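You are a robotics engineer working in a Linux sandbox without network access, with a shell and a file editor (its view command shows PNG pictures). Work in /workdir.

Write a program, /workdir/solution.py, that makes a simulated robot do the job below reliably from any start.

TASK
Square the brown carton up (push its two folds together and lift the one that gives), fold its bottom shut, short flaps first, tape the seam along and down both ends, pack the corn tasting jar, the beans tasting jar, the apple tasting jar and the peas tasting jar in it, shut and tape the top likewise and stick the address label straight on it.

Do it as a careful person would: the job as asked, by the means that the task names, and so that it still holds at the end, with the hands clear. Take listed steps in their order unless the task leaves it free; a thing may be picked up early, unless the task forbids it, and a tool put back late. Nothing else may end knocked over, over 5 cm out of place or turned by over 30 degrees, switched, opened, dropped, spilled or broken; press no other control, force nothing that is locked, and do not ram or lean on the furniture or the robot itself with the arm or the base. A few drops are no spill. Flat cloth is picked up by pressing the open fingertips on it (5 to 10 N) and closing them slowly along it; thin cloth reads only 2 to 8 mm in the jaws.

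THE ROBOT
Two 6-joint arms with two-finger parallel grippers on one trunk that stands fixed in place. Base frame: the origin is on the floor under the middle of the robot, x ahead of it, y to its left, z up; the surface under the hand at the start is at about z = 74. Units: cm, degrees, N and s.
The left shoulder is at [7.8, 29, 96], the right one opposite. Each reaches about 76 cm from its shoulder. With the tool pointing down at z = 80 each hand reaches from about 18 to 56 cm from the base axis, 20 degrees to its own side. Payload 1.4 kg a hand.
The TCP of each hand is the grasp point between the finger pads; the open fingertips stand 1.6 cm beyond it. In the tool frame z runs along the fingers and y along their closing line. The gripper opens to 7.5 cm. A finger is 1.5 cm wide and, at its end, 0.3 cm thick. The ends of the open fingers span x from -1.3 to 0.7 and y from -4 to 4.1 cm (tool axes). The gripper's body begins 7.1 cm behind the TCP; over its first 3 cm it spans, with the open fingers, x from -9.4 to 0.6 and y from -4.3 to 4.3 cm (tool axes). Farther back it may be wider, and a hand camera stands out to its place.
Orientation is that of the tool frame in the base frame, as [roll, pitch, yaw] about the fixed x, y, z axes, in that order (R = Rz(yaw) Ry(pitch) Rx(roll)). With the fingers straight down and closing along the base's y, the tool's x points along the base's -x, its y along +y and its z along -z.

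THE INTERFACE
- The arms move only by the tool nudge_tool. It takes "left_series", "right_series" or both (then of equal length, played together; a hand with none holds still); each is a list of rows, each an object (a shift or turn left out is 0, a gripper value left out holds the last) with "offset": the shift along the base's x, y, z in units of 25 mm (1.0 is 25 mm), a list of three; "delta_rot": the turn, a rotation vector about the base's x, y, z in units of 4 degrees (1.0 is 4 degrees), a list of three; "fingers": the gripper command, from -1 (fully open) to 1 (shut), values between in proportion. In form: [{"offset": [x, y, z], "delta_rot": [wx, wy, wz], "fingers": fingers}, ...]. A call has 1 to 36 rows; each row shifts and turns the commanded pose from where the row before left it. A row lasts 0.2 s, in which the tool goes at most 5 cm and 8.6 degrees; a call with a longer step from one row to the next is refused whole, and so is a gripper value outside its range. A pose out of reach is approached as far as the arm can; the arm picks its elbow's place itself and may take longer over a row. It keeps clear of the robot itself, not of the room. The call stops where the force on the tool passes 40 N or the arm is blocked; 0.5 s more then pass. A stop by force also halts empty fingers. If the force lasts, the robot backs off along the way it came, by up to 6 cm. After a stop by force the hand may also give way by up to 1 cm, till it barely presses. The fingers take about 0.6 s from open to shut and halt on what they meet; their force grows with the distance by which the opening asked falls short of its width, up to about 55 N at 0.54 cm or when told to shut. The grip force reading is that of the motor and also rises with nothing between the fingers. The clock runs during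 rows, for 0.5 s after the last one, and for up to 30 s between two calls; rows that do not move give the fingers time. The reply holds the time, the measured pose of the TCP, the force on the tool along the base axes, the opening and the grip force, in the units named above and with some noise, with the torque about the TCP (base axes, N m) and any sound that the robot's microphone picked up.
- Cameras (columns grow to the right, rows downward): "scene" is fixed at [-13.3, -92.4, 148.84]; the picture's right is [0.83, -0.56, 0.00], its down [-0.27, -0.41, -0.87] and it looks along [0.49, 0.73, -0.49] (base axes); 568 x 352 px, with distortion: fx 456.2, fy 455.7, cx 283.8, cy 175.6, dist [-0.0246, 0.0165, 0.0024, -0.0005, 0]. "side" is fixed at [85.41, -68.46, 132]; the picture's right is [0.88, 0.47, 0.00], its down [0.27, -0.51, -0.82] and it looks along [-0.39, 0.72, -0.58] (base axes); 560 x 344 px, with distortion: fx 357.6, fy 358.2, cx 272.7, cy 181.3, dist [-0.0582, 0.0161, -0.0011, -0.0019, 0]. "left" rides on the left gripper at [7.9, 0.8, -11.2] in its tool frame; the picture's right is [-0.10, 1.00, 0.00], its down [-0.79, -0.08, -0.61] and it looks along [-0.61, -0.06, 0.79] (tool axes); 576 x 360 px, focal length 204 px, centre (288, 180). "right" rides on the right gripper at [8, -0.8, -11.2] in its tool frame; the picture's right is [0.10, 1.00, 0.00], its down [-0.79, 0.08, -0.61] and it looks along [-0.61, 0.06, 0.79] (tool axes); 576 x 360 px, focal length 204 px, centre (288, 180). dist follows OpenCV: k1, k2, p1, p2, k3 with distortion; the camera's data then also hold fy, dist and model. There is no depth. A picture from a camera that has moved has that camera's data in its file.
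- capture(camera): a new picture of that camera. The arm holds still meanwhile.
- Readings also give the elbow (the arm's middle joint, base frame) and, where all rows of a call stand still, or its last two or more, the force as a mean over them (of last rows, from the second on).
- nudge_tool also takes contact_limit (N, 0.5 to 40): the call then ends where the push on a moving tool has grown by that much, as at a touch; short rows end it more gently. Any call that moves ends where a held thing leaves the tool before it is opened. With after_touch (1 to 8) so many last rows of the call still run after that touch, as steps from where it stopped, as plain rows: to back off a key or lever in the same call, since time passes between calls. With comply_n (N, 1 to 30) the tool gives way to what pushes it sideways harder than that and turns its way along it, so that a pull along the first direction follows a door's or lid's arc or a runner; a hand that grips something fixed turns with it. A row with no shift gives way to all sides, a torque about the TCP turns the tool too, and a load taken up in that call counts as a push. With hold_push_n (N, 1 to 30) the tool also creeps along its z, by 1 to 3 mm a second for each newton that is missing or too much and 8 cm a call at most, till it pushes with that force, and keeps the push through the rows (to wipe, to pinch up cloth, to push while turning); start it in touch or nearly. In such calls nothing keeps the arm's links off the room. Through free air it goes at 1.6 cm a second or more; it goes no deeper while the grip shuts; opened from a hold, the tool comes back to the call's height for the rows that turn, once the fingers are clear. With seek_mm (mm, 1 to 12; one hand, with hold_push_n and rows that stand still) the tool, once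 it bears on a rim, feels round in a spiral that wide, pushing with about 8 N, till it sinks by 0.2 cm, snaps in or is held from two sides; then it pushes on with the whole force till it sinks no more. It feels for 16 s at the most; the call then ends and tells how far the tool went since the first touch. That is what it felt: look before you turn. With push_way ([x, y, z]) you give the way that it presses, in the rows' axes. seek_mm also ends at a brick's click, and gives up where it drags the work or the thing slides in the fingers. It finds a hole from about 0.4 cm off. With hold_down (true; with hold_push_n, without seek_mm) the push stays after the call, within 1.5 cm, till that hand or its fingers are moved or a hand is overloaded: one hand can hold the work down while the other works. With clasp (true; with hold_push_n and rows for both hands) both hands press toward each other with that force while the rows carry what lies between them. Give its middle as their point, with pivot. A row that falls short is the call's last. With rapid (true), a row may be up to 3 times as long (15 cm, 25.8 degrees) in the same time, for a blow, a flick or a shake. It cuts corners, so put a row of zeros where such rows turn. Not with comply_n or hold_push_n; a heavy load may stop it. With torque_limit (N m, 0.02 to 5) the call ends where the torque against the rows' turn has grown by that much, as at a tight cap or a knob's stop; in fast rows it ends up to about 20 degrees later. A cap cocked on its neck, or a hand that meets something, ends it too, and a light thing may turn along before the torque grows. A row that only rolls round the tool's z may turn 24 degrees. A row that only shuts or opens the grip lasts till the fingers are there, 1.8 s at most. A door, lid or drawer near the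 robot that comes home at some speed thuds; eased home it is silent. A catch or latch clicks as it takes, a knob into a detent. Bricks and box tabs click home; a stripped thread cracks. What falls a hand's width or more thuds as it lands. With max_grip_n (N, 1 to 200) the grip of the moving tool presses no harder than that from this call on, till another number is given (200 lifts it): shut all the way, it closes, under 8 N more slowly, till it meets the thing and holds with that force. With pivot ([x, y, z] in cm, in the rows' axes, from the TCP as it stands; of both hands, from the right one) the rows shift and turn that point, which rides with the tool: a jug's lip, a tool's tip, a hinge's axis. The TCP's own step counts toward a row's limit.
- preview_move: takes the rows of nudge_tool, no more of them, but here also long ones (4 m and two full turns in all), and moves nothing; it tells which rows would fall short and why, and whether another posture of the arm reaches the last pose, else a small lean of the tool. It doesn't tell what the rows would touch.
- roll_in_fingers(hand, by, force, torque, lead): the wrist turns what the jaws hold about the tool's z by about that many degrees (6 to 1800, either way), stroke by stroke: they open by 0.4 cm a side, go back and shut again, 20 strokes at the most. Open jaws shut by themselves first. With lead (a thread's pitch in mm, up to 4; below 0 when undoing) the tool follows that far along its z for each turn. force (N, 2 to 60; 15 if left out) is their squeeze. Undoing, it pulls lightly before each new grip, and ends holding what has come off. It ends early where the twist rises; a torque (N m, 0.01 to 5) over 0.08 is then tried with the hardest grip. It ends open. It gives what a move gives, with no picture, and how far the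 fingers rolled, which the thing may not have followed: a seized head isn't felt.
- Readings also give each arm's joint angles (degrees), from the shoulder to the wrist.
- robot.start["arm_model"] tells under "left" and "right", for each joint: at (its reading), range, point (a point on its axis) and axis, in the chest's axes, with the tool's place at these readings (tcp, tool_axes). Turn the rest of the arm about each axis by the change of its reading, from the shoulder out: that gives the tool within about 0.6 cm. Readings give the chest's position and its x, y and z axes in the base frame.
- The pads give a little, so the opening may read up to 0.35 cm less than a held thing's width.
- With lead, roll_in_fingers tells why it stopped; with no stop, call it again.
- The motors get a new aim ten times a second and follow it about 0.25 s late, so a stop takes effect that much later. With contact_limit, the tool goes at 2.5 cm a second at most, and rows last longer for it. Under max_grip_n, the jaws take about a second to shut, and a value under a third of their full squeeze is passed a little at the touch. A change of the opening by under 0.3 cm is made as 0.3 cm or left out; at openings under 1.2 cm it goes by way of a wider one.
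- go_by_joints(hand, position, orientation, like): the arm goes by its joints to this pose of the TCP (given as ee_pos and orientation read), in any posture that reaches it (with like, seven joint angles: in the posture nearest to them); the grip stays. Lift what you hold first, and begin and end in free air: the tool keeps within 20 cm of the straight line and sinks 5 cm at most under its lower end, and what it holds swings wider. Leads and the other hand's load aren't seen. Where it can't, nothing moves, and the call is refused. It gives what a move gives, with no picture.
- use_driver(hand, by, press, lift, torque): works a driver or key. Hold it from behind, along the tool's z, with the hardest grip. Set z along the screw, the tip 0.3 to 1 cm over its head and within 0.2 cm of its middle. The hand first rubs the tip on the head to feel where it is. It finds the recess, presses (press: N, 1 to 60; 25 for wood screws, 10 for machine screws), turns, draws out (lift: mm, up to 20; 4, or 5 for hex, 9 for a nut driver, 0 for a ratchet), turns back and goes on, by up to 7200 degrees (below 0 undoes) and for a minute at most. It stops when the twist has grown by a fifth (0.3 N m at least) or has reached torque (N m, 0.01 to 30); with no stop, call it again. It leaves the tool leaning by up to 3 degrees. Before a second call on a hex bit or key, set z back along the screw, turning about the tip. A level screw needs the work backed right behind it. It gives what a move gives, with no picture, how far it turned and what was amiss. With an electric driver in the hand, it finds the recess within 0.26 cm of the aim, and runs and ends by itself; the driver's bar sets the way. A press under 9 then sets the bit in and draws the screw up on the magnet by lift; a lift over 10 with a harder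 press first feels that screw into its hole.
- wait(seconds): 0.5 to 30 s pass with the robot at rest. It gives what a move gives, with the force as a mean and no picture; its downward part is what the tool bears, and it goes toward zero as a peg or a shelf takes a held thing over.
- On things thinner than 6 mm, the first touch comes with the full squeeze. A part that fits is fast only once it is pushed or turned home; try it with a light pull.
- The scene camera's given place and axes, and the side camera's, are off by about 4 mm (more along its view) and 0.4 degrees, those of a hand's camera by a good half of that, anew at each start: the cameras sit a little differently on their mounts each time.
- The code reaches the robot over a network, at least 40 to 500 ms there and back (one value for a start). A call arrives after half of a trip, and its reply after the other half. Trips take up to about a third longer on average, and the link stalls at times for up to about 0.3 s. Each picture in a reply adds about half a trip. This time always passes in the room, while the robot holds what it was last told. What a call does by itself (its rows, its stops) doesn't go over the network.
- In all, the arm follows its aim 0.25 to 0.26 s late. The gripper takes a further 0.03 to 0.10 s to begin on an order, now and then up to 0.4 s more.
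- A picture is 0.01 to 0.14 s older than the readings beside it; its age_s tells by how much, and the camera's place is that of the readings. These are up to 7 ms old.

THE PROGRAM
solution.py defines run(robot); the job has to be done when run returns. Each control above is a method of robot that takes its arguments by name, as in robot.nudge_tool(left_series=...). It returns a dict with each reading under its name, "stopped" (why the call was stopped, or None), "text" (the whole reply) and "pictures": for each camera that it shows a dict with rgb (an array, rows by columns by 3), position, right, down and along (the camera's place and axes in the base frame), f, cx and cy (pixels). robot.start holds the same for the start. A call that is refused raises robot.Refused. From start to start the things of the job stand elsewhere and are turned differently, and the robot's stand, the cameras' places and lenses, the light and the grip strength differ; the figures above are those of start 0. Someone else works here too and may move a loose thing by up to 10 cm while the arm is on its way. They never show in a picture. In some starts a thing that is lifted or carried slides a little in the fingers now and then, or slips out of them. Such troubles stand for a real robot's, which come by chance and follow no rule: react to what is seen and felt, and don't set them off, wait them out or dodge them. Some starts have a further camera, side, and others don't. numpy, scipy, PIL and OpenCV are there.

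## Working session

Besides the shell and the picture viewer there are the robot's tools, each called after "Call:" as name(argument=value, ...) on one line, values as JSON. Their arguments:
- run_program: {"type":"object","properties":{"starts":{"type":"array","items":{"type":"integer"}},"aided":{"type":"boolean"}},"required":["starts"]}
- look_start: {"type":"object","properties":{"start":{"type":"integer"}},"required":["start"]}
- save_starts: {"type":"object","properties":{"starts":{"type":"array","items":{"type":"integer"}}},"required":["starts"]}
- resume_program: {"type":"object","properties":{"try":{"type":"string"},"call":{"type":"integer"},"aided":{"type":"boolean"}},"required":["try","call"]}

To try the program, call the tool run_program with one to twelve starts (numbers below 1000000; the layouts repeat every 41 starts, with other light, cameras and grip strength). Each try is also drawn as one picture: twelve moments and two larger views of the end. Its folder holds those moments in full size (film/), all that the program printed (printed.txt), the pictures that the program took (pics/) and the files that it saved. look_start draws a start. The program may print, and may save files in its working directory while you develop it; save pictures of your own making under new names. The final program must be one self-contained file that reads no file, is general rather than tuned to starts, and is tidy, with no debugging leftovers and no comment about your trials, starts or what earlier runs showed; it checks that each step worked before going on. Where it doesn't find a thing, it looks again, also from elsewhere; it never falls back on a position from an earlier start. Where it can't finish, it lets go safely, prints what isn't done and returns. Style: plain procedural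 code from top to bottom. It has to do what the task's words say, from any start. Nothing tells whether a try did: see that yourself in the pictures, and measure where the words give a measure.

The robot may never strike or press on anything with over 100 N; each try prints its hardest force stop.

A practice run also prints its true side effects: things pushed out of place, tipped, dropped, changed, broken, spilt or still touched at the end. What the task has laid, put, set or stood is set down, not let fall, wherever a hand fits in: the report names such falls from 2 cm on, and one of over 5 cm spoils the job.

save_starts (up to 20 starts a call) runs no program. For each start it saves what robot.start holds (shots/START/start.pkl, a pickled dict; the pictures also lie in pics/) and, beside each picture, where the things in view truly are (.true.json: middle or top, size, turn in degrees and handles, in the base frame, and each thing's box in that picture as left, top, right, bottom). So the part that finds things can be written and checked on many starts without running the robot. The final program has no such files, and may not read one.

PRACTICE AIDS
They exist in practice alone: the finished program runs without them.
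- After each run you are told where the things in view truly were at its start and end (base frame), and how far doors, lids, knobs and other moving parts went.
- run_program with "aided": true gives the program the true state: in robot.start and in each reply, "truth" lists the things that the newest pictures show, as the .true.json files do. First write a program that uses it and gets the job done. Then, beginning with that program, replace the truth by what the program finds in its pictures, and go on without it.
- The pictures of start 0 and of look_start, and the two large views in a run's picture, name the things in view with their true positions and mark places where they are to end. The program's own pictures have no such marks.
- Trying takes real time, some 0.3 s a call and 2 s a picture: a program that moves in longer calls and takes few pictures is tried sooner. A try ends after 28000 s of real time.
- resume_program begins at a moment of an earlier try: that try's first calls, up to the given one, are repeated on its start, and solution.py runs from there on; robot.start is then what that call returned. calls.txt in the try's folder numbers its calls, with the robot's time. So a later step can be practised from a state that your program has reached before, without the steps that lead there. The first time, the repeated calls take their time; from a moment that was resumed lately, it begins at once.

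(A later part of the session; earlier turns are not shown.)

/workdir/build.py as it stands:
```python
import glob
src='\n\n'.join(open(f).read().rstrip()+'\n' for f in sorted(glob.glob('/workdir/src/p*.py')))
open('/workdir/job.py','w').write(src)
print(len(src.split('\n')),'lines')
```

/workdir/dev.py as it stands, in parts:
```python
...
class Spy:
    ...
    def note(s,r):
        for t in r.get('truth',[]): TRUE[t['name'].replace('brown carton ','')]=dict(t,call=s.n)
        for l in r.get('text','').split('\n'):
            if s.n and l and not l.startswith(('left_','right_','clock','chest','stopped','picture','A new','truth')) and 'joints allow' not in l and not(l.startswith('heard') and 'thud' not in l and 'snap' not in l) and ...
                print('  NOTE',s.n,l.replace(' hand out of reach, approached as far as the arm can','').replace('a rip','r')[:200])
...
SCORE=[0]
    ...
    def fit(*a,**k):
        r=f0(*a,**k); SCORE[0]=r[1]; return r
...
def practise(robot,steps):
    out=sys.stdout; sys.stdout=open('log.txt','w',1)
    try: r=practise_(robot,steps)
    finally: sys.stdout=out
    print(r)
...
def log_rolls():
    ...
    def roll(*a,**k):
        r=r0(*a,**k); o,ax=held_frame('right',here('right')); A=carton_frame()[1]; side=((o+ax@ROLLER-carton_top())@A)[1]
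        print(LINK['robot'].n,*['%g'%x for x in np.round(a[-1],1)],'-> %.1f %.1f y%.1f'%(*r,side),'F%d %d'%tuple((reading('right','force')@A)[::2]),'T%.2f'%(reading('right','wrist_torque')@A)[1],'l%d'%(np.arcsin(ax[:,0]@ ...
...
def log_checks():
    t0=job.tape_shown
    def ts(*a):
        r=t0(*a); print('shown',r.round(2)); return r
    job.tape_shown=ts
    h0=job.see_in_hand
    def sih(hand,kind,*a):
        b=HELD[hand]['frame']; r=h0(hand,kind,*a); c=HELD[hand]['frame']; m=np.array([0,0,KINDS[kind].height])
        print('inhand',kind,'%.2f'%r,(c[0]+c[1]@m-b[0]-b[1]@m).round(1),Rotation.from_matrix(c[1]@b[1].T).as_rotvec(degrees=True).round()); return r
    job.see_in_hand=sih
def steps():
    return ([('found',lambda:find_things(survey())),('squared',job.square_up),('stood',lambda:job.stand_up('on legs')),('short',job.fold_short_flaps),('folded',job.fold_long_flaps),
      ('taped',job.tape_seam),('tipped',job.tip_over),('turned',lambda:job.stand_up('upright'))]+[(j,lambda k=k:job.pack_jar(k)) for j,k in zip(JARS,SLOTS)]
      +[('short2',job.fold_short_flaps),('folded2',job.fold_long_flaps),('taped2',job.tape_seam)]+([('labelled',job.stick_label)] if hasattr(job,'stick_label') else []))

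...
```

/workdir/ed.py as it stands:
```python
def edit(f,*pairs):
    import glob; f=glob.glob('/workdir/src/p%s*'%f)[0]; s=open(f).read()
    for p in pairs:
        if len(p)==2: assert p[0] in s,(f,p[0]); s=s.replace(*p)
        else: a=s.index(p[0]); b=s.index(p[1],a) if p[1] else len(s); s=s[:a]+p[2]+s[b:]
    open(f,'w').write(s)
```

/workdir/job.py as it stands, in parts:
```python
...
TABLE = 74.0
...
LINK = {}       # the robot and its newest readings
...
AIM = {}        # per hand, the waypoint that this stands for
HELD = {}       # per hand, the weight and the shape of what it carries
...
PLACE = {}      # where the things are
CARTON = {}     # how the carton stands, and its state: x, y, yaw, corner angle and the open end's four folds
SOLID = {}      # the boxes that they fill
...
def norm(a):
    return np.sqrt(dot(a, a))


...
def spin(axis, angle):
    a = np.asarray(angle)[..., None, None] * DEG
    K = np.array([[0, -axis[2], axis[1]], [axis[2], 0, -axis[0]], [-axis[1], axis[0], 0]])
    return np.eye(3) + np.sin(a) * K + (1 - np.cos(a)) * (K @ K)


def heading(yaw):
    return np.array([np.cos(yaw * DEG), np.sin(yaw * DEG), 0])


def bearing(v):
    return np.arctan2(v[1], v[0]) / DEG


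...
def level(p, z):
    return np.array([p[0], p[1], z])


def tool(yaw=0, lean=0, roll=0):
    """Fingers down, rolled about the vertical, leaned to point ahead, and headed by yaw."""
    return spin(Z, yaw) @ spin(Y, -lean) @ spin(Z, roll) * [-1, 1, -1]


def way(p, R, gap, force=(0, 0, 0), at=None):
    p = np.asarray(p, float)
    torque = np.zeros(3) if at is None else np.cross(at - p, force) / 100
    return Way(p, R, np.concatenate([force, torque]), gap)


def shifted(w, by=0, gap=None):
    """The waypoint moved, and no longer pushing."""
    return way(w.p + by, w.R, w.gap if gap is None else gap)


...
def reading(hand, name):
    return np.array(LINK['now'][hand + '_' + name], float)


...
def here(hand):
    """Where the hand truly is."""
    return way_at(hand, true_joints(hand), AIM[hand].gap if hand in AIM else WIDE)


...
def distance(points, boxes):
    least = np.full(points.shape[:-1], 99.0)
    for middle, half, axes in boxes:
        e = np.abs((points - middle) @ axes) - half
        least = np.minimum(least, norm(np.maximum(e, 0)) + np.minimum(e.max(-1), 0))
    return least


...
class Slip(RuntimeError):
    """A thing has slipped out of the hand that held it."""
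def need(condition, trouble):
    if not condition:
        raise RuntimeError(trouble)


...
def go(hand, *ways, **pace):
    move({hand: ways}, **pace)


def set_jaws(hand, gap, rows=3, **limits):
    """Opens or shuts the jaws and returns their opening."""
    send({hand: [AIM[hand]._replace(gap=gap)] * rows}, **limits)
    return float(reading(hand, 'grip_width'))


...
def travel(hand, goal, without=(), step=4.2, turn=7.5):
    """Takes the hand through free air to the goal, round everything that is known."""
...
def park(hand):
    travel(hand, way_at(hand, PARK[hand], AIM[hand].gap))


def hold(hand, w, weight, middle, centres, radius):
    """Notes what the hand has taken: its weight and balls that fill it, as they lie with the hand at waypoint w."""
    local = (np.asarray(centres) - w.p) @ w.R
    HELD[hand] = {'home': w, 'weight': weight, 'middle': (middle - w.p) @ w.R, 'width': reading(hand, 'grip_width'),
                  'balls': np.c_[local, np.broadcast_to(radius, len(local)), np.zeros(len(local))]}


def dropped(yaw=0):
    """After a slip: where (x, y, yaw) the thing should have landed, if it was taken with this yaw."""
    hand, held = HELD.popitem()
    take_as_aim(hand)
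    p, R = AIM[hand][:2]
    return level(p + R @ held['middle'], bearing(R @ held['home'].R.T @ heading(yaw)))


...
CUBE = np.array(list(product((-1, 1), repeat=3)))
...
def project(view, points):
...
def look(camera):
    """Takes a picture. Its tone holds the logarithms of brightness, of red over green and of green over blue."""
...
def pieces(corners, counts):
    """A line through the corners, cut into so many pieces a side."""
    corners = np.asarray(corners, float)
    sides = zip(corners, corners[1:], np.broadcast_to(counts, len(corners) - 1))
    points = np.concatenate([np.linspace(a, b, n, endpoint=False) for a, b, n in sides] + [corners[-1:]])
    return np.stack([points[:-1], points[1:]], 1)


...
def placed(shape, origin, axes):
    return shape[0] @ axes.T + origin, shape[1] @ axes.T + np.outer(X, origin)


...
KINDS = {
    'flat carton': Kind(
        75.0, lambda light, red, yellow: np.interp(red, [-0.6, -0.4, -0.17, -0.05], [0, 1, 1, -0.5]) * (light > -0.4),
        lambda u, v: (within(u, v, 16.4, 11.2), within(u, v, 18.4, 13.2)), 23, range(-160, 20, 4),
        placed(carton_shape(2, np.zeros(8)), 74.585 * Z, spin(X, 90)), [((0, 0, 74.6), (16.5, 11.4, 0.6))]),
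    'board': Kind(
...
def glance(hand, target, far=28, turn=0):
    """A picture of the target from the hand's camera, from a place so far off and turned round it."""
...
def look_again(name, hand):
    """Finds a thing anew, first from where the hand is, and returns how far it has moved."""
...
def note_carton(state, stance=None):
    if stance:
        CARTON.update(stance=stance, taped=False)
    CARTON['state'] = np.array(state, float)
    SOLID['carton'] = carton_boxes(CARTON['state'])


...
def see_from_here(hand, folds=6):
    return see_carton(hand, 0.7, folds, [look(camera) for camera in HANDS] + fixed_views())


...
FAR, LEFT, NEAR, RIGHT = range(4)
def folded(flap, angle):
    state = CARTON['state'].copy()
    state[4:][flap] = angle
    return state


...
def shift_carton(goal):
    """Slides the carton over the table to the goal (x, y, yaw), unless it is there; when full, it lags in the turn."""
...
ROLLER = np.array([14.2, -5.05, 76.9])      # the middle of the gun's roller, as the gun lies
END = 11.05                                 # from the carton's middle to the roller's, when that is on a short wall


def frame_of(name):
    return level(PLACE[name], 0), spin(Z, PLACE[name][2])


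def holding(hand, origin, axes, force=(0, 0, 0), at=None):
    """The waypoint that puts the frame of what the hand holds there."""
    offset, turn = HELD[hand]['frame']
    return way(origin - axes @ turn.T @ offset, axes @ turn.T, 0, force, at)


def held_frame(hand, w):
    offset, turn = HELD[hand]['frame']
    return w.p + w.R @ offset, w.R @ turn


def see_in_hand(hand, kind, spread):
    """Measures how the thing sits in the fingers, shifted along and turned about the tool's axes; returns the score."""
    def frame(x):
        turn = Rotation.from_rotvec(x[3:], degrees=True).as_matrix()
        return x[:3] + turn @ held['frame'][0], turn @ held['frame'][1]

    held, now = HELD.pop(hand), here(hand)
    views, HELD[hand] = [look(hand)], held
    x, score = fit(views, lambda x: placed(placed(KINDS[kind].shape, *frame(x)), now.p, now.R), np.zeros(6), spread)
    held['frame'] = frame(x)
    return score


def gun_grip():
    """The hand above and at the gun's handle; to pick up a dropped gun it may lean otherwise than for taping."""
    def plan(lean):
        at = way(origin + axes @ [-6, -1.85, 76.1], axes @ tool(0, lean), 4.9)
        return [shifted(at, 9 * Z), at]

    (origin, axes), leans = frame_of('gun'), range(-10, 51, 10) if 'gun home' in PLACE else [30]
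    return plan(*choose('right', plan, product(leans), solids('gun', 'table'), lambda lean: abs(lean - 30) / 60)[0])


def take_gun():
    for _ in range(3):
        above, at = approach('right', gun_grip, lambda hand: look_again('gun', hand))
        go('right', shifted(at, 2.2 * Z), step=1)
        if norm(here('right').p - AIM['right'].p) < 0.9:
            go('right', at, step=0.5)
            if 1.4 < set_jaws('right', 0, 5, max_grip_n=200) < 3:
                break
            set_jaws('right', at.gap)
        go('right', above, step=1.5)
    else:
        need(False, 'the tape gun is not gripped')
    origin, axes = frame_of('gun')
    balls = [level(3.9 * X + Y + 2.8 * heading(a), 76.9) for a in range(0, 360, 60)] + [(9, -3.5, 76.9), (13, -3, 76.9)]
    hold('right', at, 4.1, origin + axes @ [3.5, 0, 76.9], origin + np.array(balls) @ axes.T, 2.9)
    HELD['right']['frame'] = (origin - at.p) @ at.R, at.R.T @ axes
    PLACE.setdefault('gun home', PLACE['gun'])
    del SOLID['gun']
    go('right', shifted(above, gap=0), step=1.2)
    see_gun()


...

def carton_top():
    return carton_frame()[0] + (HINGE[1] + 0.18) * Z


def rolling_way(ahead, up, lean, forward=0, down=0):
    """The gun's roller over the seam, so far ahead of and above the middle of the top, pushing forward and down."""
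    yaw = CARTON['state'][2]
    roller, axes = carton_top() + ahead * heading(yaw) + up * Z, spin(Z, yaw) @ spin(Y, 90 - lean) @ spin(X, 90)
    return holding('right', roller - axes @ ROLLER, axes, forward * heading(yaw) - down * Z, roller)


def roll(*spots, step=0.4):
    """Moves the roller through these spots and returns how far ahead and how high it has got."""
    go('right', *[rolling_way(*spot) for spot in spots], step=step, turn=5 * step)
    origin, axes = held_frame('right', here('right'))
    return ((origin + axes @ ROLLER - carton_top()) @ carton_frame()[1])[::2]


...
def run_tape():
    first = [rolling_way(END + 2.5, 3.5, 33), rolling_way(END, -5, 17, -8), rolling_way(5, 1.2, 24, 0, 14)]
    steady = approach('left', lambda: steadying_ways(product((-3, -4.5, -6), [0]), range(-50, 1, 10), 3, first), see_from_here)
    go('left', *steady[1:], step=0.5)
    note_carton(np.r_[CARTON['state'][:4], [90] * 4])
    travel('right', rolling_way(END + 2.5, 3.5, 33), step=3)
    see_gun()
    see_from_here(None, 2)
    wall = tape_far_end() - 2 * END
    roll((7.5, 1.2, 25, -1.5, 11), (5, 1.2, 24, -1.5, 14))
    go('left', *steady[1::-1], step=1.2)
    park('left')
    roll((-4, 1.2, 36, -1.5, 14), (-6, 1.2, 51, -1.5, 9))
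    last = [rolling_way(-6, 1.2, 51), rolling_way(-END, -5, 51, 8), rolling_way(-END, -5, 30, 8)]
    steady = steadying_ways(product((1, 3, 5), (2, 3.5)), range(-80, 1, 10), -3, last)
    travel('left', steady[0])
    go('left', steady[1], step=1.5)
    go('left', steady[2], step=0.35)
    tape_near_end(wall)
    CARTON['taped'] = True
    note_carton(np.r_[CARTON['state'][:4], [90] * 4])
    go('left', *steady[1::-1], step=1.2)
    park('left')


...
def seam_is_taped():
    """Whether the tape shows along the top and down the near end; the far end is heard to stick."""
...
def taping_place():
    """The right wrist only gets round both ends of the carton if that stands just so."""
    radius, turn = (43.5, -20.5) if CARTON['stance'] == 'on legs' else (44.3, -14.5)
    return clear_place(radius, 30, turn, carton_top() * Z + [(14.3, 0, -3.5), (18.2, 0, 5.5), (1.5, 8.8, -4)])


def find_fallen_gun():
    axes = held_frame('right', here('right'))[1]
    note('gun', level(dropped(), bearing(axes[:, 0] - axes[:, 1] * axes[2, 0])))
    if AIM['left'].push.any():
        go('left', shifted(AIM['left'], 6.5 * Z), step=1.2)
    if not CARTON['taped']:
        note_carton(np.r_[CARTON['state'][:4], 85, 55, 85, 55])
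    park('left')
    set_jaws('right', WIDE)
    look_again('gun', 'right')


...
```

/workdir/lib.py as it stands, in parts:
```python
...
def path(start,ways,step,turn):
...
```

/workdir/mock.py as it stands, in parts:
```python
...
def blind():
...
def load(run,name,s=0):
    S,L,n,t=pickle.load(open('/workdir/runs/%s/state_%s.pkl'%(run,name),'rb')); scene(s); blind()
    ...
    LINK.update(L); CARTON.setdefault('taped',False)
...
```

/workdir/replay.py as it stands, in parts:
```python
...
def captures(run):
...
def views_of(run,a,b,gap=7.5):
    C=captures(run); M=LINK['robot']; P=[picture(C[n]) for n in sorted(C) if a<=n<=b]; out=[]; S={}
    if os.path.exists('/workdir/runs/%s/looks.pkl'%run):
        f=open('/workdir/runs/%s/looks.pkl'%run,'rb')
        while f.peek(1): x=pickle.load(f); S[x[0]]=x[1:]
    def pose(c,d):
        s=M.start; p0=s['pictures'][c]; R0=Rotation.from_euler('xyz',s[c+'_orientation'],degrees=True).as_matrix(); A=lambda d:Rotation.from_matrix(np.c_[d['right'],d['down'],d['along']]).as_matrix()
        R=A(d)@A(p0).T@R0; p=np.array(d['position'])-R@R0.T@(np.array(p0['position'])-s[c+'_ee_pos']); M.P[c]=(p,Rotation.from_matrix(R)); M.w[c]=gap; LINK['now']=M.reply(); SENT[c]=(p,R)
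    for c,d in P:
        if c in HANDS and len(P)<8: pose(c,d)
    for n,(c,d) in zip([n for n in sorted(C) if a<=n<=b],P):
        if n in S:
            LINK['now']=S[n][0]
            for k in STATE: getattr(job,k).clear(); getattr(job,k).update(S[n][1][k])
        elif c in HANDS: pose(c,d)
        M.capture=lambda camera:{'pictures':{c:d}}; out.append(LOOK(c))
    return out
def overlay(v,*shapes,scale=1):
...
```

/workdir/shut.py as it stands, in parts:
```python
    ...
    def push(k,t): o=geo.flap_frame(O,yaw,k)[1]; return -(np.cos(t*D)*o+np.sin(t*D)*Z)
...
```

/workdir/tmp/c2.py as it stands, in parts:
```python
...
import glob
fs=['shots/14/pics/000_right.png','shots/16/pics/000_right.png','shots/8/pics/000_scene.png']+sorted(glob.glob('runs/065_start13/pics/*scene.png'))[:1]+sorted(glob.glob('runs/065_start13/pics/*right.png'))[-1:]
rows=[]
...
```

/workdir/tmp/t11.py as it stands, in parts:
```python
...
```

View /workdir/tmp/a.png

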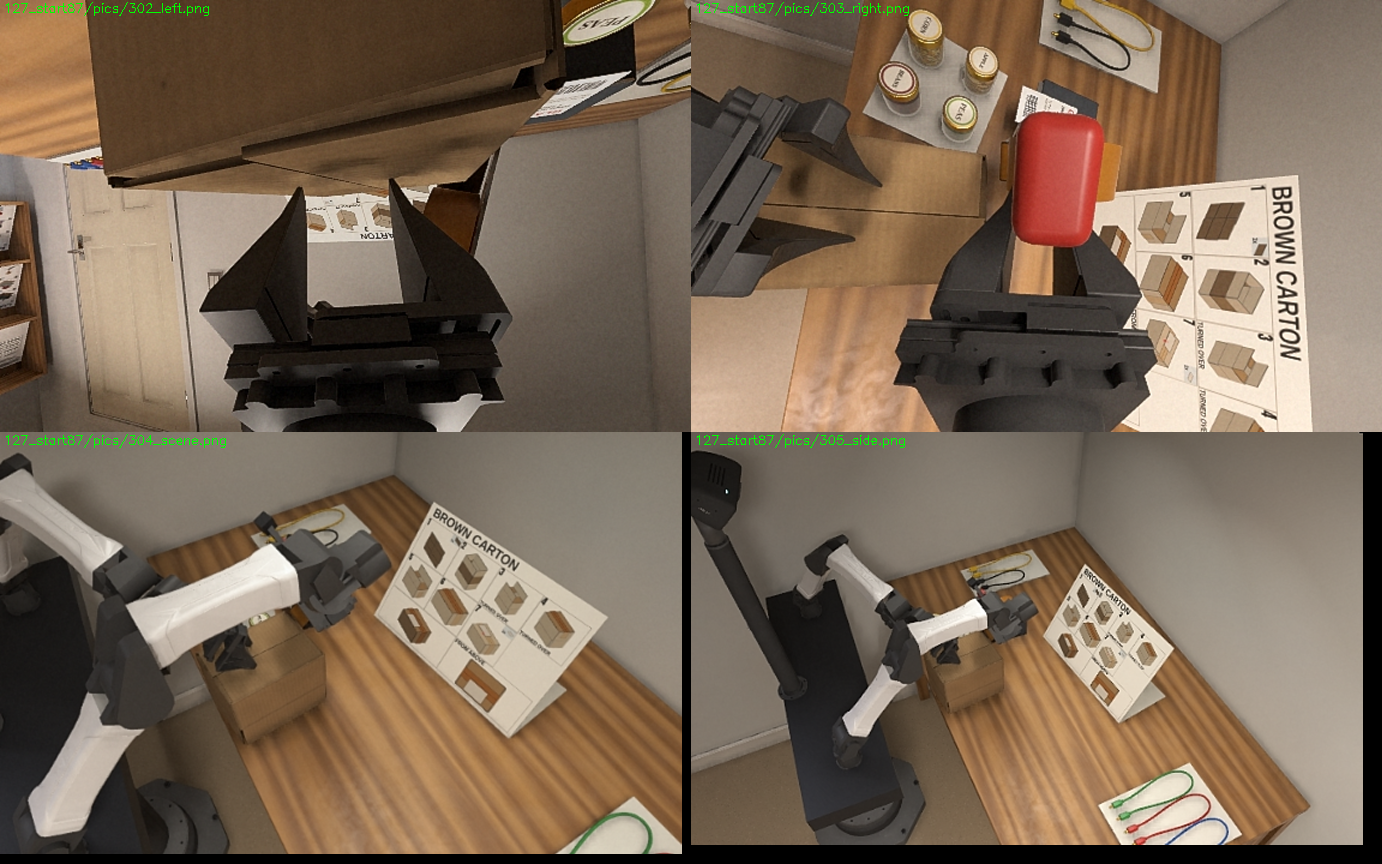

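```bash
cd /workdir && cat > tmp/g1.py <<'E'
from replay import *
run='127_start87'; load('125_start87','found'); ims=[]
for n in (243,252,254):
    V=views_of(run,n,n); S=pickle.load(open('/workdir/runs/%s/state_failed.pkl'%run,'rb'))[0]
    now=here('right'); o,ax=level(S['PLACE']['gun'],0),spin(Z,S['PLACE']['gun'][2]); at=S['HELD']['right']['home']
    fr=((o-at.p)@at.R,at.R.T@ax)
    def model(x):
        t=Rotation.from_rotvec(x[3:],degrees=True).as_matrix(); return placed(placed(KINDS['gun'].shape,x[:3]+t@fr[0],t@fr[1]),now.p,now.R)
    R=[fit(V,model,[0,0,0.3,0,a,0],[0.6,0.1,0.6,0.7,4,0.7]) for a in range(-40,41,8)]
    print(n,*['%.2f@%d'%(s,x[4]) for x,s in R]); x=max(R,key=lambda r:r[1])[0]; print(x)
    ims.append(np.hstack([V[0]['rgb'][...,::-1],overlay(V[0],model(x))]))
cv2.imwrite('/workdir/tmp/a.png',np.vstack(ims[:2]))
E
./py tmp/g1.py
```

```text
243 0.39@-39 0.32@-29 0.32@-23 0.38@-13 0.43@0 0.51@0 0.44@5 0.41@12 0.45@25 0.41@30 0.36@44
[-0.24  0.    0.51  0.06  0.51 -0.02]
252 0.17@-39 0.19@-31 0.20@-25 0.15@-15 0.21@-7 0.31@3 0.27@14 0.38@16 0.41@23 0.40@32 0.31@41
[-0.5  -0.    0.11 -0.12 23.93  0.16]
254 0.27@-39 0.18@-31 0.16@-23 0.17@-17 0.20@-6 0.31@3 0.26@13 0.40@16 0.47@24 0.38@32 0.31@41
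[-0.43 -0.01  0.14 -0.17 24.39  0.18]
```

View /workdir/tmp/a.png

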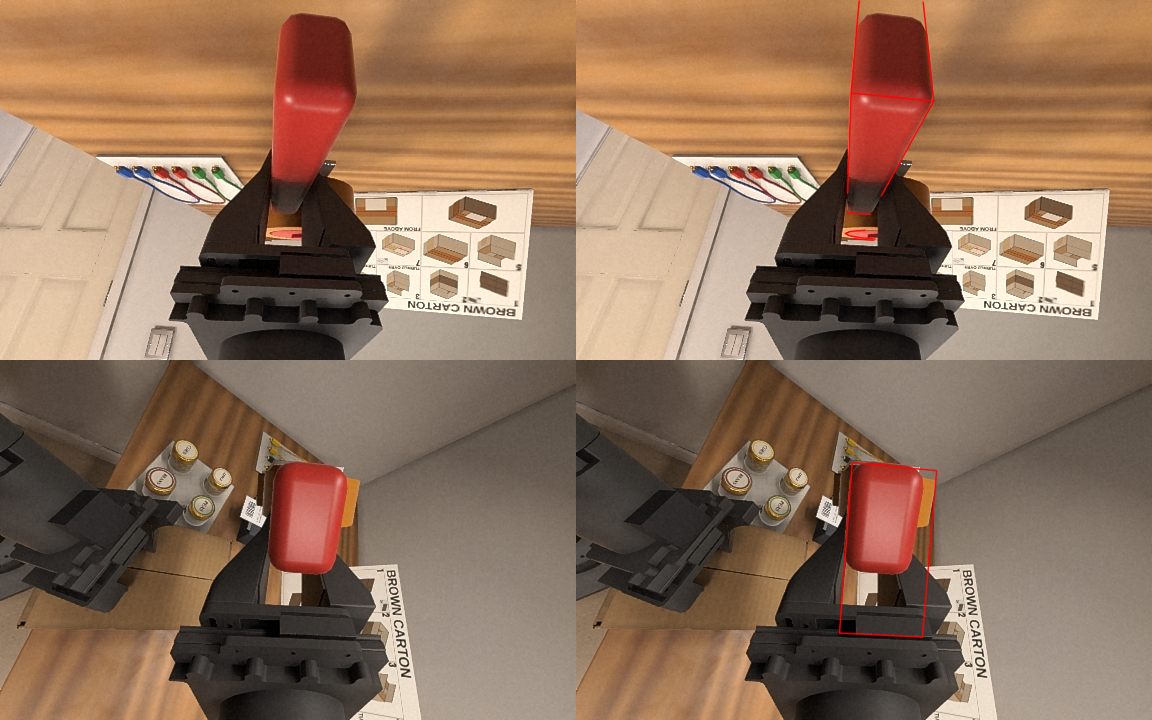

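```bash
cd /workdir && cat > tmp/g2.py <<'E'
from replay import *
HANDLE=np.array([-8.8,-1.85,76.3])+CUBE*[6.35,0.95,1.8]
def looks(run):
    f=open('/workdir/runs/%s/looks.pkl'%run,'rb'); C=captures(run)
    while f.peek(1):
        n,now,S=pickle.load(f)
        if 'frame' in S['HELD'].get('right',{}) and C[n].endswith('right.png') and n-1 not in C: yield n
for run in sys.argv[1:]:
    load('125'+run[3:],'found'); o=[]
    for n in looks(run):
        V=views_of(run,n,n); v=V[0]; now=here('right'); fr=HELD['right']['frame']
        red=v['tone'][::3,::3,1]-LINK['wood']['right'][1]>1
        def overlap(x):
            t=spin(Y,x[2]); pts=((HANDLE+[x[0],0,x[1]])@fr[1].T+fr[0])@t.T@now.R.T+now.p
            m=cv2.fillConvexPoly(np.zeros(red.shape,np.uint8),cv2.convexHull((project(v,pts)/3+0.5).astype(np.int32)),1)>0
            return (m&red).sum()/((m|red).sum()+1)
        t=time.time(); b=max(product(range(-1,6),(-1,-0.5,0,0.5,1),range(-90,91,4)),key=lambda x:overlap(x)-0.02*(abs(x[0])+abs(x[1])))
        o.append('%.2f/%.2f%s'%(overlap((0,0,0)),overlap(b),str(b).replace(' ','')))
    print(run,*o,'%.1fs'%(time.time()-t))
E
./py tmp/g2.py 127_start87 125_start{87,82,83,85,101,103,116,118}
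```

```text
Traceback (most recent call last):
  File "/workdir/tmp/g2.py", line 19, in <module>
    print(run,*o,'%.1fs'%(time.time()-t))
                                      ^
NameError: name 't' is not defined
```

```bash
cd /workdir && sed -i "s/if 'frame' in S\['HELD'\].get('right',{}) and C\[n\].endswith('right.png') and n-1 not in C: yield n/if 'gun' not in S['SOLID'] and 'gun' in S['PLACE'] and not S['HELD'] and n-1 not in C: yield n/; s/fr=HELD\['right'\]\['frame'\]/R=tool(0,30); fr=(np.array([6,1.85,-76.1])@R,R.T)/" tmp/g2.py; ./py tmp/g2.py 127_start87 125_start{87,82,83,85,101,103,116,118}
```

```text
127_start87 0.73/0.84(1,-1,6) 0.20/0.49(2,0.5,14) 0.1s
125_start87 0.78/0.79(0,-1,6) 0.1s
125_start82 0.82/0.83(0,0,6) 0.81/0.81(0,0,2) 0.81/0.83(0,0,2) 0.1s
125_start83 0.82/0.86(0,0,2) 0.82/0.85(0,0,2) 0.82/0.87(0,-0.5,10) 0.1s
125_start85 0.82/0.88(0,-1,10) 0.79/0.86(0,-1,10) 0.79/0.85(0,-0.5,10) 0.1s
125_start101 0.82/0.85(0,-0.5,6) 0.82/0.83(0,-0.5,6) 0.80/0.83(0,0,2) 0.82/0.87(0,-0.5,6) 0.85/0.86(0,0,2) 0.85/0.85(0,0,2) 0.1s
125_start103 0.70/0.88(-1,0,6) 0.71/0.86(-1,0,6) 0.70/0.89(-1,0.5,2) 0.68/0.85(-1,0.5,2) 0.71/0.84(-1,0,6) 0.69/0.85(-1,0,6) 0.1s
125_start116 0.80/0.82(0,-0.5,6) 0.83/0.86(0,0,2) 0.83/0.86(0,0,2) 0.1s
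125_start118 0.81/0.81(0,0,2) 0.81/0.82(0,0,2) 0.73/0.79(0,-0.5,14) 0.1s
```

```bash
cd /workdir && for h in "-8.8,-1.85,76.7])+CUBE*[6.35,1.0,1.5" "-8.6,-1.85,76.6])+CUBE*[6.25,1.05,1.45" ; do sed -i "s/^HANDLE=.*/HANDLE=np.array([$h]/" tmp/g2.py; ./py tmp/g2.py 127_start87 125_start{82,85,103,118}; done
```

```text
127_start87 0.71/0.75(0,-0.5,6) 0.20/0.50(1,0,18) 0.1s
125_start82 0.84/0.82(0,0,2) 0.83/0.82(0,-1,6) 0.82/0.84(0,-0.5,6) 0.1s
125_start85 0.84/0.85(0,0,2) 0.82/0.84(0,-1,10) 0.81/0.83(0,0,2) 0.1s
125_start103 0.70/0.88(-1,-0.5,6) 0.68/0.85(-1,-1,10) 0.69/0.88(-1,-0.5,6) 0.71/0.86(-1,0,2) 0.70/0.86(-1,-1,10) 0.68/0.83(-1,0,6) 0.1s
125_start118 0.81/0.82(0,0,2) 0.81/0.84(0,-1,10) 0.73/0.78(0,0,6) 0.1s
127_start87 0.77/0.80(0,-1,6) 0.21/0.53(1,0.5,14) 0.1s
125_start82 0.82/0.86(0,-0.5,2) 0.79/0.83(0,-1,6) 0.81/0.86(0,-1,6) 0.1s
125_start85 0.77/0.83(-1,-0.5,6) 0.75/0.82(-1,-0.5,6) 0.74/0.82(-1,-1,10) 0.1s
125_start103 0.65/0.86(-1,0,6) 0.63/0.83(-1,-1,10) 0.65/0.85(-1,0,6) 0.64/0.84(-1,-0.5,6) 0.62/0.82(-1,-0.5,6) 0.62/0.80(-1,0,6) 0.1s
125_start118 0.86/0.86(0,-1,10) 0.83/0.85(0,0,-2) 0.78/0.78(0,0,2) 0.1s
```

```bash
cd /workdir && cat > tmp/g3.py <<'E'
from replay import *
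HANDLE=np.array([-8.8,-1.85,76.6])+CUBE*[6.35,1.0,1.6]
run='127_start87'; load('125_start87','found'); ims=[]
for n in (243,252):
    V=views_of(run,n,n); v=V[0]; now=here('right'); R=tool(0,30); fr=(np.array([6,1.85,-76.1])@R,R.T)
    r=v['tone'][...,1]-LINK['wood']['right'][1]; red=r>1
    def mask(x):
        t=spin(Y,x[2]); pts=((HANDLE+[x[0],0,x[1]])@fr[1].T+fr[0])@t.T@now.R.T+now.p
        return cv2.fillConvexPoly(np.zeros(red.shape,np.uint8),cv2.convexHull((project(v,pts)+0.5).astype(np.int32)),1)>0
    def overlap(x): m=mask(x); return (m&red).sum()/((m|red).sum()+1)
    b=max(product(range(-1,8),np.arange(-4,4.1,0.5),range(-90,91,4)),key=overlap); print(b,overlap(b))
    ims.append(np.hstack([np.dstack([np.clip(r*100,0,255)]*3),np.dstack([mask(b)*255,red*255,red*255])]).astype(np.uint8))
cv2.imwrite('/workdir/tmp/a.png',np.vstack(ims))
E
./py tmp/g3.py
```

```text
(1, np.float64(-2.0), 14) 0.8555083643928231
(2, np.float64(-3.0), 42) 0.5491337124718952
```

View /workdir/tmp/a.png

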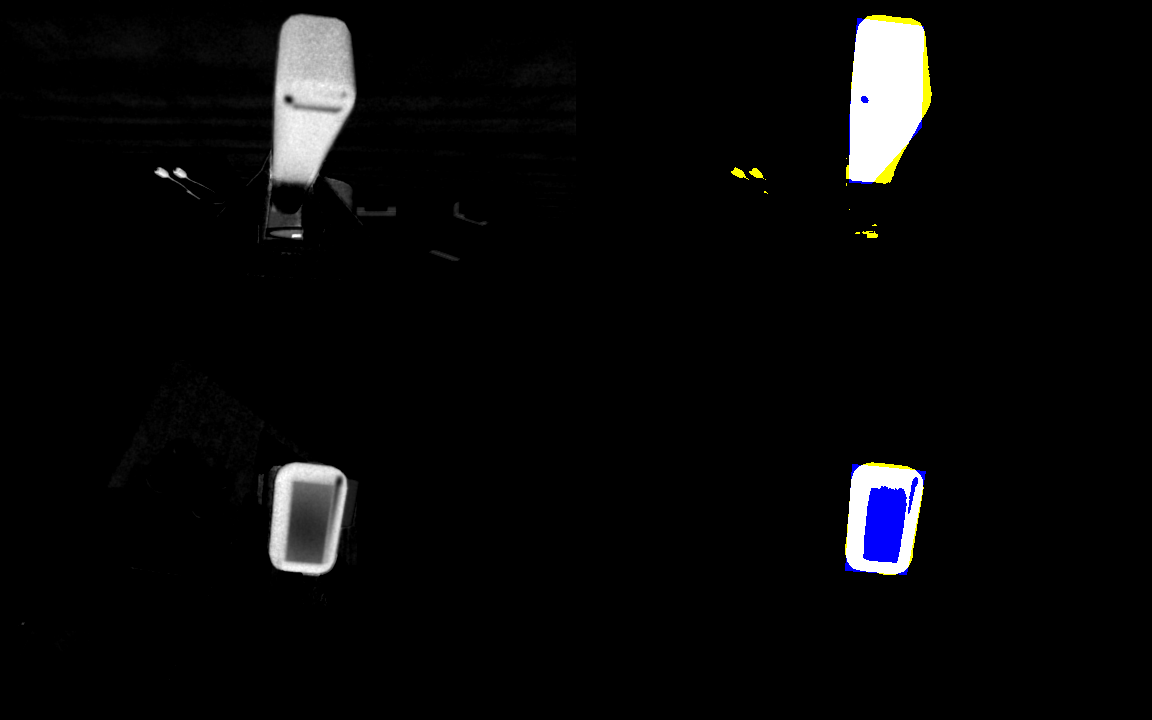

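```bash
cd /workdir && cat > tmp/g4.py <<'E'
from replay import *
run='125_start87'; load(run,'found'); V=views_of(run,258,261); ims=[]
m,h,A=SOLID['placard'][0]; print(m,h,bearing(A[:,1])-90,'foot',[m+A@(h*[-1,s,-15/16]) for s in(-1,1)])
face=pieces([m+A@(h*[-1,a,b]) for a,b in((-1,-1),(1,-1),(1,1),(-1,1),(-1,-1))],8),np.zeros((0,3,3))
for v in V[1:]: ims.append(cv2.resize(overlay(v,face),(700,436)))
cv2.imwrite('/workdir/tmp/a.png',np.vstack([np.hstack(ims[1:]),np.hstack([ims[0],ims[0]*0])]))
V=views_of(run,254,254); AIM['right']; blind(); n0=job.send
def send(t,*a,**k):
    for w in t['right'][::2]:
        o,ax=held_frame('right',w); c=w.p+HELD['right']['balls'][:,:3]@w.R.T
        print(w.p.round(),(o+ax@ROLLER).round(),{n:round(float(distance(c,B).min()-2.9),1) for n,B in SOLID.items() if distance(c,B).min()<8})
    return n0(t,*a,**k)
job.send=send
for h in HANDS: LINK['robot'].P[h]=(SENT[h][0],Rotation.from_matrix(SENT[h][1]))
LINK['robot'].stop=2.2; HELD['right']['width']=2.2; CARTON['taped']=False
travel('right',rolling_way(END+2.5,3.5,33),step=3)
E
./py tmp/g4.py
```

```text
[ 89.91 -20.39  85.31] [ 3.   24.07 16.  ] 9.0 foot [array([ 83.5 , -45.78,  74.  ]), array([75.97,  1.77, 74.  ])]
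[ 48. -49.  86.] [ 68. -55.  86.] {}
[ 50. -44.  88.] [ 70. -52.  88.] {}
[ 52. -39.  90.] [ 71. -48.  88.] {}
[ 53. -34.  93.] [ 72. -43.  89.] {}
[ 54. -29.  96.] [ 72. -38.  89.] {}
[ 54. -25. 100.] [ 71. -32.  90.] {}
[ 54. -20. 103.] [ 69. -26.  90.] {}
[ 53. -16. 107.] [ 66. -20.  91.] {}
[ 51. -12. 111.] [ 62. -13.  93.] {'carton': 3.3}
```

View /workdir/tmp/a.png

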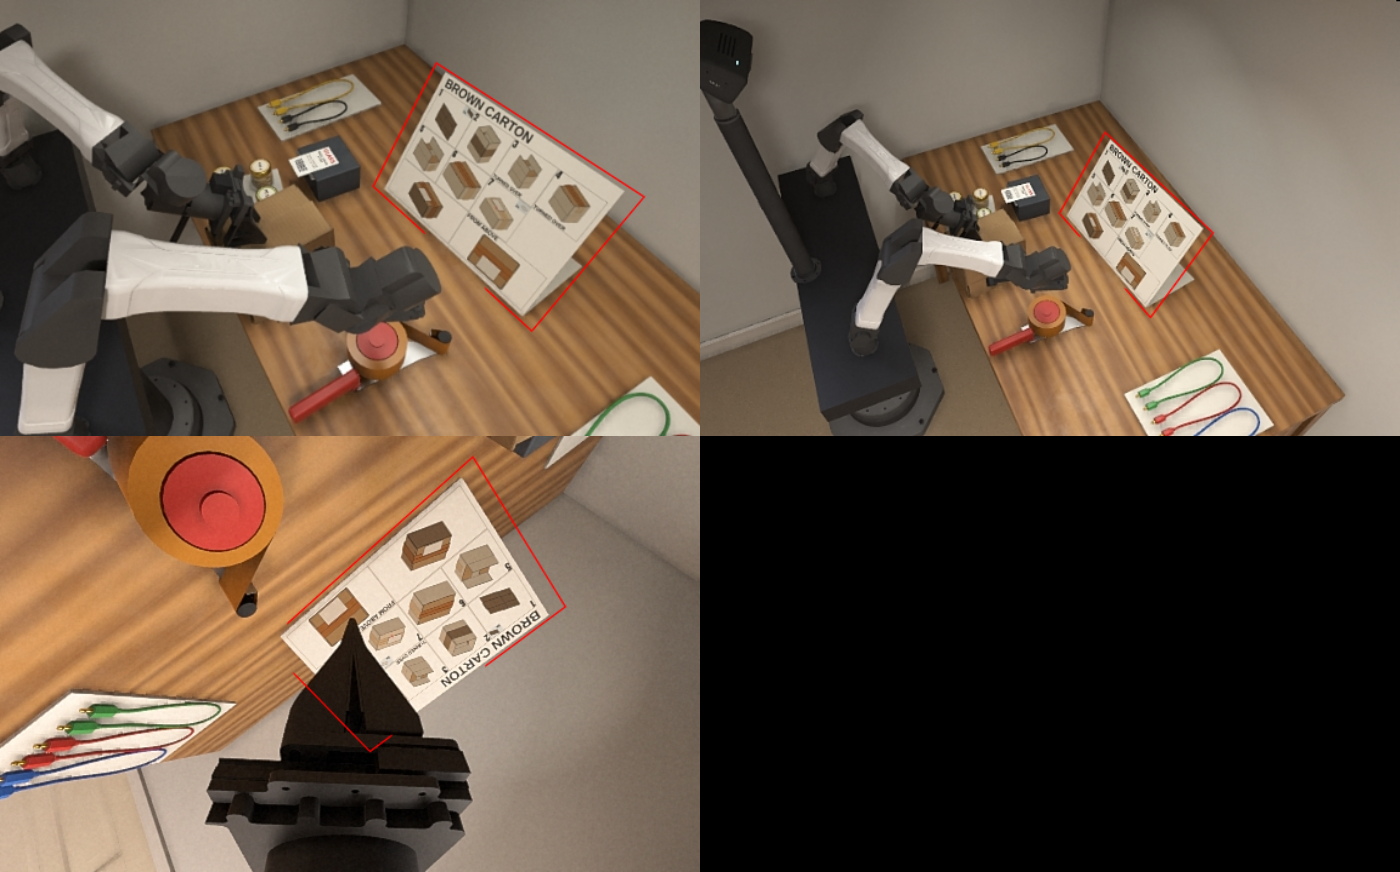

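```bash
cd /workdir && cat > tmp/g5.py <<'E'
from replay import *
for run in sys.argv[1:]:
    f=open('/workdir/runs/%s/looks.pkl'%run,'rb'); o=[]
    while f.peek(1):
        n,now,S=pickle.load(f)
        if 'gun' not in S['SOLID'] and 'gun' in S['PLACE'] and not S['HELD']: o.append('%.0f/%.2f'%(now['right_grip_force'],now['right_grip_width']))
    print(run,*o)
E
./py tmp/g5.py 127_start87 125_start{87,82,83,85,101,103,116,118}
python3 - <<'E'
from ed import edit
edit(8,
("END = 11.05 ","HANDLE = np.array([-9.85, -1.85, 76.6]) + CUBE * [5.35, 1.1, 1.6]       # the corners of its red handle\nEND = 11.05 "),
("def frame_of","def gun_grip",'''def frame_of(name):
    return level(PLACE[name], 0), spin(Z, PLACE[name][2])


def gun_in_hand(slid=None):
    """The gun's frame in the tool's, when it has slid along and turned about the tool's axes since it was taken."""
    slid = HELD['right']['slid'] if slid is None else slid
    (offset, turn), swung = HELD['right']['taken'], Rotation.from_rotvec(slid[3:], degrees=True).as_matrix()
    return slid[:3] + swung @ offset, swung @ turn


def holding_gun(origin, axes, force=(0, 0, 0), at=None):
    """The waypoint that puts the gun's frame there."""
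    offset, turn = gun_in_hand()
    return way(origin - axes @ turn.T @ offset, axes @ turn.T, 0, force, at)


def gun_frame(w, slid=None):
    offset, turn = gun_in_hand(slid)
    return w.p + w.R @ offset, w.R @ turn


def see_gun():
    """Measures how the gun sits in the fingers: by its edges, or by its red handle if it has slid far; False then."""
    def overlap(slid):
        origin, axes = gun_frame(now, slid)
        hull = cv2.convexHull(project(view, origin + HANDLE @ axes.T).astype(np.float32))
        common = cv2.intersectConvexConvex(hull, red)[0]
        return common / (cv2.contourArea(hull) + cv2.contourArea(red) - common)

    held, now = HELD.pop('right'), here('right')
    view, HELD['right'] = look('right'), held
    mask = view['tone'][..., 1] - LINK['wood']['right'][1] > 1
    blobs = cv2.findContours(mask.astype(np.uint8), cv2.RETR_EXTERNAL, cv2.CHAIN_APPROX_SIMPLE)[0]
    need(blobs, 'the tape gun is not seen in the hand')
    red = cv2.convexHull(max(blobs, key=cv2.contourArea)).astype(np.float32)
    slid = fit([view], lambda x: placed(KINDS['gun'].shape, *gun_frame(now, x)), held['slid'], [0.4, 0.1, 0.4, 0.7, 4, 0.7])[0]
    if overlap(slid) < 0.6:
        guesses = np.array(list(product(np.arange(-3, 3.1, 0.5), [0], np.arange(-1, 4.1, 0.5), [0], range(-12, 90, 3), [0])))
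        slid = max(guesses, key=lambda x: overlap(x) - 0.02 * norm(x[:3]))
    held['slid'], (offset, turn) = slid, gun_in_hand(slid)
    held['balls'][:, :3] = offset + GUN_BALLS @ turn.T
    return abs(slid[4]) < 7 and norm(slid[:3]) < 1.5


'''),
("HANDLE = np","GUN_BALLS = np.array([level(3.9 * X + Y + 2.8 * heading(a), 76.9) for a in range(0, 360, 60)] + [(9, -3.5, 76.9), (13, -3, 76.9)])\nHANDLE = np"),
("    balls = [level(3.9","def carton_top",'''    hold('right', at, 4.1, origin + axes @ [3.5, 0, 76.9], origin + GUN_BALLS @ axes.T, 2.9)
    HELD['right'].update(taken=((origin - at.p) @ at.R, at.R.T @ axes), slid=np.zeros(6))
    PLACE.setdefault('gun home', PLACE['gun'])
    del SOLID['gun']
    go('right', shifted(above, gap=0), step=1.2)


def carry_gun(goal):
    """Takes the gun to the waypoint; it must sit in the fingers before and after as it was taken."""
    if see_gun():
        travel('right', goal, step=3)
        if see_gun():
            return
    raise Slip('the tape gun has slid in the fingers')


def put_gun_back():
    """A gun that has swung down in the fingers is set on its nose and lowered round that, which turns it back."""
    def nose_down(angle):
        turn = spin(axes[:, 1], angle)
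        return holding_gun(nose + turn @ (origin - nose), turn @ axes)._replace(R=axes @ HELD['right']['taken'][1].T)

    PLACE['gun'] = PLACE['gun home']
    origin, axes = frame_of('gun')
    nose = origin + axes @ level(ROLLER, TABLE)
    see_gun()
    travel('right', shifted(nose_down(HELD['right']['slid'][4]), 9 * Z), step=3)
    see_gun()
    first, *lowered, down = map(nose_down, np.linspace(6 + 1.5 * max(0, HELD['right']['slid'][4]), 0, 5))
    go('right', first, step=1.5)
    go('right', *lowered, down, way(down.p, down.R, 0, -2.5 * Z, level(PLACE['gun'], 77)), step=0.35, turn=1)
    del HELD['right']
    AIM['right'] = down
    set_jaws('right', 5.5)
    note('gun', PLACE.pop('gun home'))
    go('right', shifted(AIM['right'], 9 * Z), step=2)


'''),
("holding('right', roller","holding_gun(roller"),
("held_frame('right', here('right'))","gun_frame(here('right'))"),
("""    travel('right', rolling_way(END + 2.5, 3.5, 33), step=3)
    see_gun()
""","    carry_gun(rolling_way(END + 2.5, 3.5, 33))\n"),
("def find_fallen_gun",None,'''def regain_gun():
    """After a slip: takes the left hand off the carton, and picks the gun up if it has fallen."""
    if 'right' in HELD and reading('right', 'grip_width') < 1.4:
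        axes = gun_frame(here('right'))[1]
        note('gun', level(dropped(), bearing(axes[:, 0] - axes[:, 1] * axes[2, 0])))
    if AIM['left'].push.any():
        go('left', shifted(AIM['left'], 6.5 * Z), step=1.2)
    if not CARTON['taped']:
        note_carton(folded([LEFT, RIGHT], 55))
    park('left')
    if 'right' not in HELD:
        glance('right', level(PLACE['gun'], TABLE), 32)
        look_again('gun', 'right')
        take_gun()


def tape_seam():
    for _ in range(6):
        try:
            if 'gun home' in PLACE:
                regain_gun()
            else:
                shift_carton(taping_place())
                take_gun()
                run_tape()
            put_gun_back()
        except Slip:
            continue
        if CARTON['taped']:
            if seam_is_taped():
                return
            note_carton(folded([LEFT, RIGHT], 75), CARTON['stance'])
            see_from_here('right', [3, 15, 3, 15])
    need(False, 'the seam is not taped')
'''))
s=open('dev.py').read()
a=s.index("    h0=job.see_in_hand"); b=s.index("def steps")
s=s[:a]+"""    h0=job.see_gun
    def sih():
        r=h0(); print('inhand',LINK['robot'].n,'%.2f'%SCORE[0],HELD['right']['slid'].round(1)[[0,2,4]],r); return r
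    job.see_gun=sih
"""+s[b:]
s=s.replace("held_frame('right',here('right'))","gun_frame(here('right'))")
open('dev.py','w').write(s)
E
sed -i 's/job.see_in_hand=/job.see_gun=/' mock.py; python3 build.py; ./py tmp/t11.py 6 0
cat > solution.py <<'E'
import sys; sys.path.insert(0,'/workdir')
from dev import *
def t():
    job.run_tape=lambda:job.carry_gun(rolling_way(END+2.5,3.5,33))
    job.shift_carton(taping_place()); job.shift_carton=lambda g:0
    job.tape_seam()
def run(robot):
    log_checks()
    practise(robot,steps()[:5]+[('x',t)])
E
```

```text
127_start87 58/2.18 58/2.16 58/2.16 58/2.16
125_start87 58/2.18
125_start82 55/2.18 55/2.18 55/2.18
125_start83 57/2.18 57/2.18 56/2.18
125_start85 58/2.18 58/2.18 58/2.18
125_start101 56/2.18 56/2.18 56/2.18 56/2.18 56/2.18 56/2.18
125_start103 51/2.20 52/2.20 51/2.20 51/2.20 52/2.20 52/2.20
125_start116 56/2.18 56/2.18 56/2.18
125_start118 50/2.18 50/2.18 50/2.20
2292 lines
0 6s
```

Call:
resume_program(try="127_start87", call=218, aided=true)

```text
start 87: the program ran to its end; ended at 535 s after 118 calls; force stops 0; side effects: none; picture: runs/128_start87/film.png
truly, at the start (base frame, cm): corn tasting jar middle [44.0, 15.4, 77.9], turned -102.0 degrees; brown carton inside top [49.8, -16.5, 81.1], turned -101.0 degrees; beans tasting jar middle [42.1, 6.6, 77.9], turned -102.0 degrees; apple tasting jar middle [52.4, 13.6, 77.9], turned -102.0 degrees; peas tasting jar middle [50.5, 4.8, 77.9], turned -102.0 degrees; address label middle [63.7, 8.4, 81.5], turned -93.0 degrees; tasting jar board middle [47.3, 10.1, 74.4], turned -102.0 degrees; brown carton left bottom flap middle [46.8, -13.1, 74.8], turned to 0.0 degrees (shut 90.0, open 0.0); brown carton front bottom flap middle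 [45.9, -15.7, 74.2], turned to 0.0 degrees (shut 90.0, open 0.0); brown carton back bottom flap middle [43.2, -28.9, 75.0], turned to 0.0 degrees (shut 90.0, open 0.0); brown carton left wall middle [54.3, -14.6, 74.8], turned to 2.0 degrees (shut 90.0, open 0.0); brown carton right bottom flap middle [43.1, -31.7, 74.4], turned to -0.0 degrees (shut 90.0, open 0.0); brown carton back wall middle [51.1, -30.5, 75.0], turned to 178.0 degrees (shut 90.0, open 0.0); brown carton right wall middle [50.5, -33.2, 74.4], turned to 2.0 degrees (shut 90.0, open 0.0); brown carton left top flap middle [61.7, -16.1, 74.8], turned to 0.0 degrees (shut 90.0, open 0.0); brown carton front top flap middle [61.6, -18.8, 74.2], turned to 0.0 degrees (shut 90.0, open 0.0)
truly, at the end (base frame, cm): brown carton middle [43.3, -2.6, 85.4], turned -176.0 degrees; corn tasting jar middle [44.0, 15.4, 77.9], turned -102.0 degrees; brown carton inside top [43.7, -9.5, 89.4], turned -176.0 degrees; beans tasting jar middle [42.1, 6.6, 77.9], turned -102.0 degrees; apple tasting jar middle [52.4, 13.6, 77.9], turned -102.0 degrees; peas tasting jar middle [50.5, 4.8, 77.9], turned -102.0 degrees; address label middle [63.7, 8.4, 81.5], turned -93.0 degrees; brown carton front bottom flap middle [43.5, -5.3, 92.1], turned to 51.4 degrees (shut 90.0, open 0.0); brown carton left bottom flap middle [50.0, -9.1, 89.8], turned to 86.8 degrees (shut 90.0, open 0.0); brown carton right bottom flap middle [37.5, -10.0, 89.8], turned to 86.8 degrees (shut 90.0, open 0.0); brown carton front top flap middle [43.3, -2.7, 77.4], turned to 1.1 degrees (shut 90.0, open 0.0); brown carton back bottom flap middle [44.0, -13.8, 92.1], turned to 51.4 degrees (shut 90.0, open 0.0); brown carton right wall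 middle [34.1, -10.2, 85.4], turned to 89.9 degrees (shut 90.0, open 0.0); tasting jar board middle [47.3, 10.1, 74.4], turned -102.0 degrees; brown carton back wall middle [44.2, -16.5, 85.4], turned to 90.1 degrees (shut 90.0, open 0.0); brown carton right top flap middle [34.1, -10.2, 77.8], turned to 0.0 degrees (shut 90.0, open 0.0)
truly, parts that move: brown carton left bottom flap turns from 90 (shut) to 0 (open) degrees: 0 at the start, 0 to 109.2 on the way, 86.8 at the end; brown carton front bottom flap turns from 90 (shut) to 0 (open) degrees: 0 at the start, -0.3 to 90.4 on the way, 51.4 at the end; brown carton back bottom flap turns from 90 (shut) to 0 (open) degrees: 0 at the start, -0.9 to 90.4 on the way, 51.4 at the end; brown carton left wall turns from 90 (shut) to 0 (open) degrees: 2 at the start, 2 to 90.5 on the way, 89.9 at the end; brown carton right bottom flap turns from 90 (shut) to 0 (open) degrees: -0 at the start, -0 to 99.8 on the way, 86.8 at the end; brown carton back wall turns from 90 (shut) to 0 (open) degrees: 178 at the start, 89.5 to 178 on the way, 90.1 at the end; brown carton right wall turns from 90 (shut) to 0 (open) degrees: 2 at the start, 2 to 90.5 on the way, 89.9 at the end; brown carton left top flap turns from 90 (shut) to 0 (open) degrees: 0 at the start, 0 to 0 on the way, 0 at the end
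FAILED x n332 RuntimeError('the seam is not taped') tape_seam:2005
```

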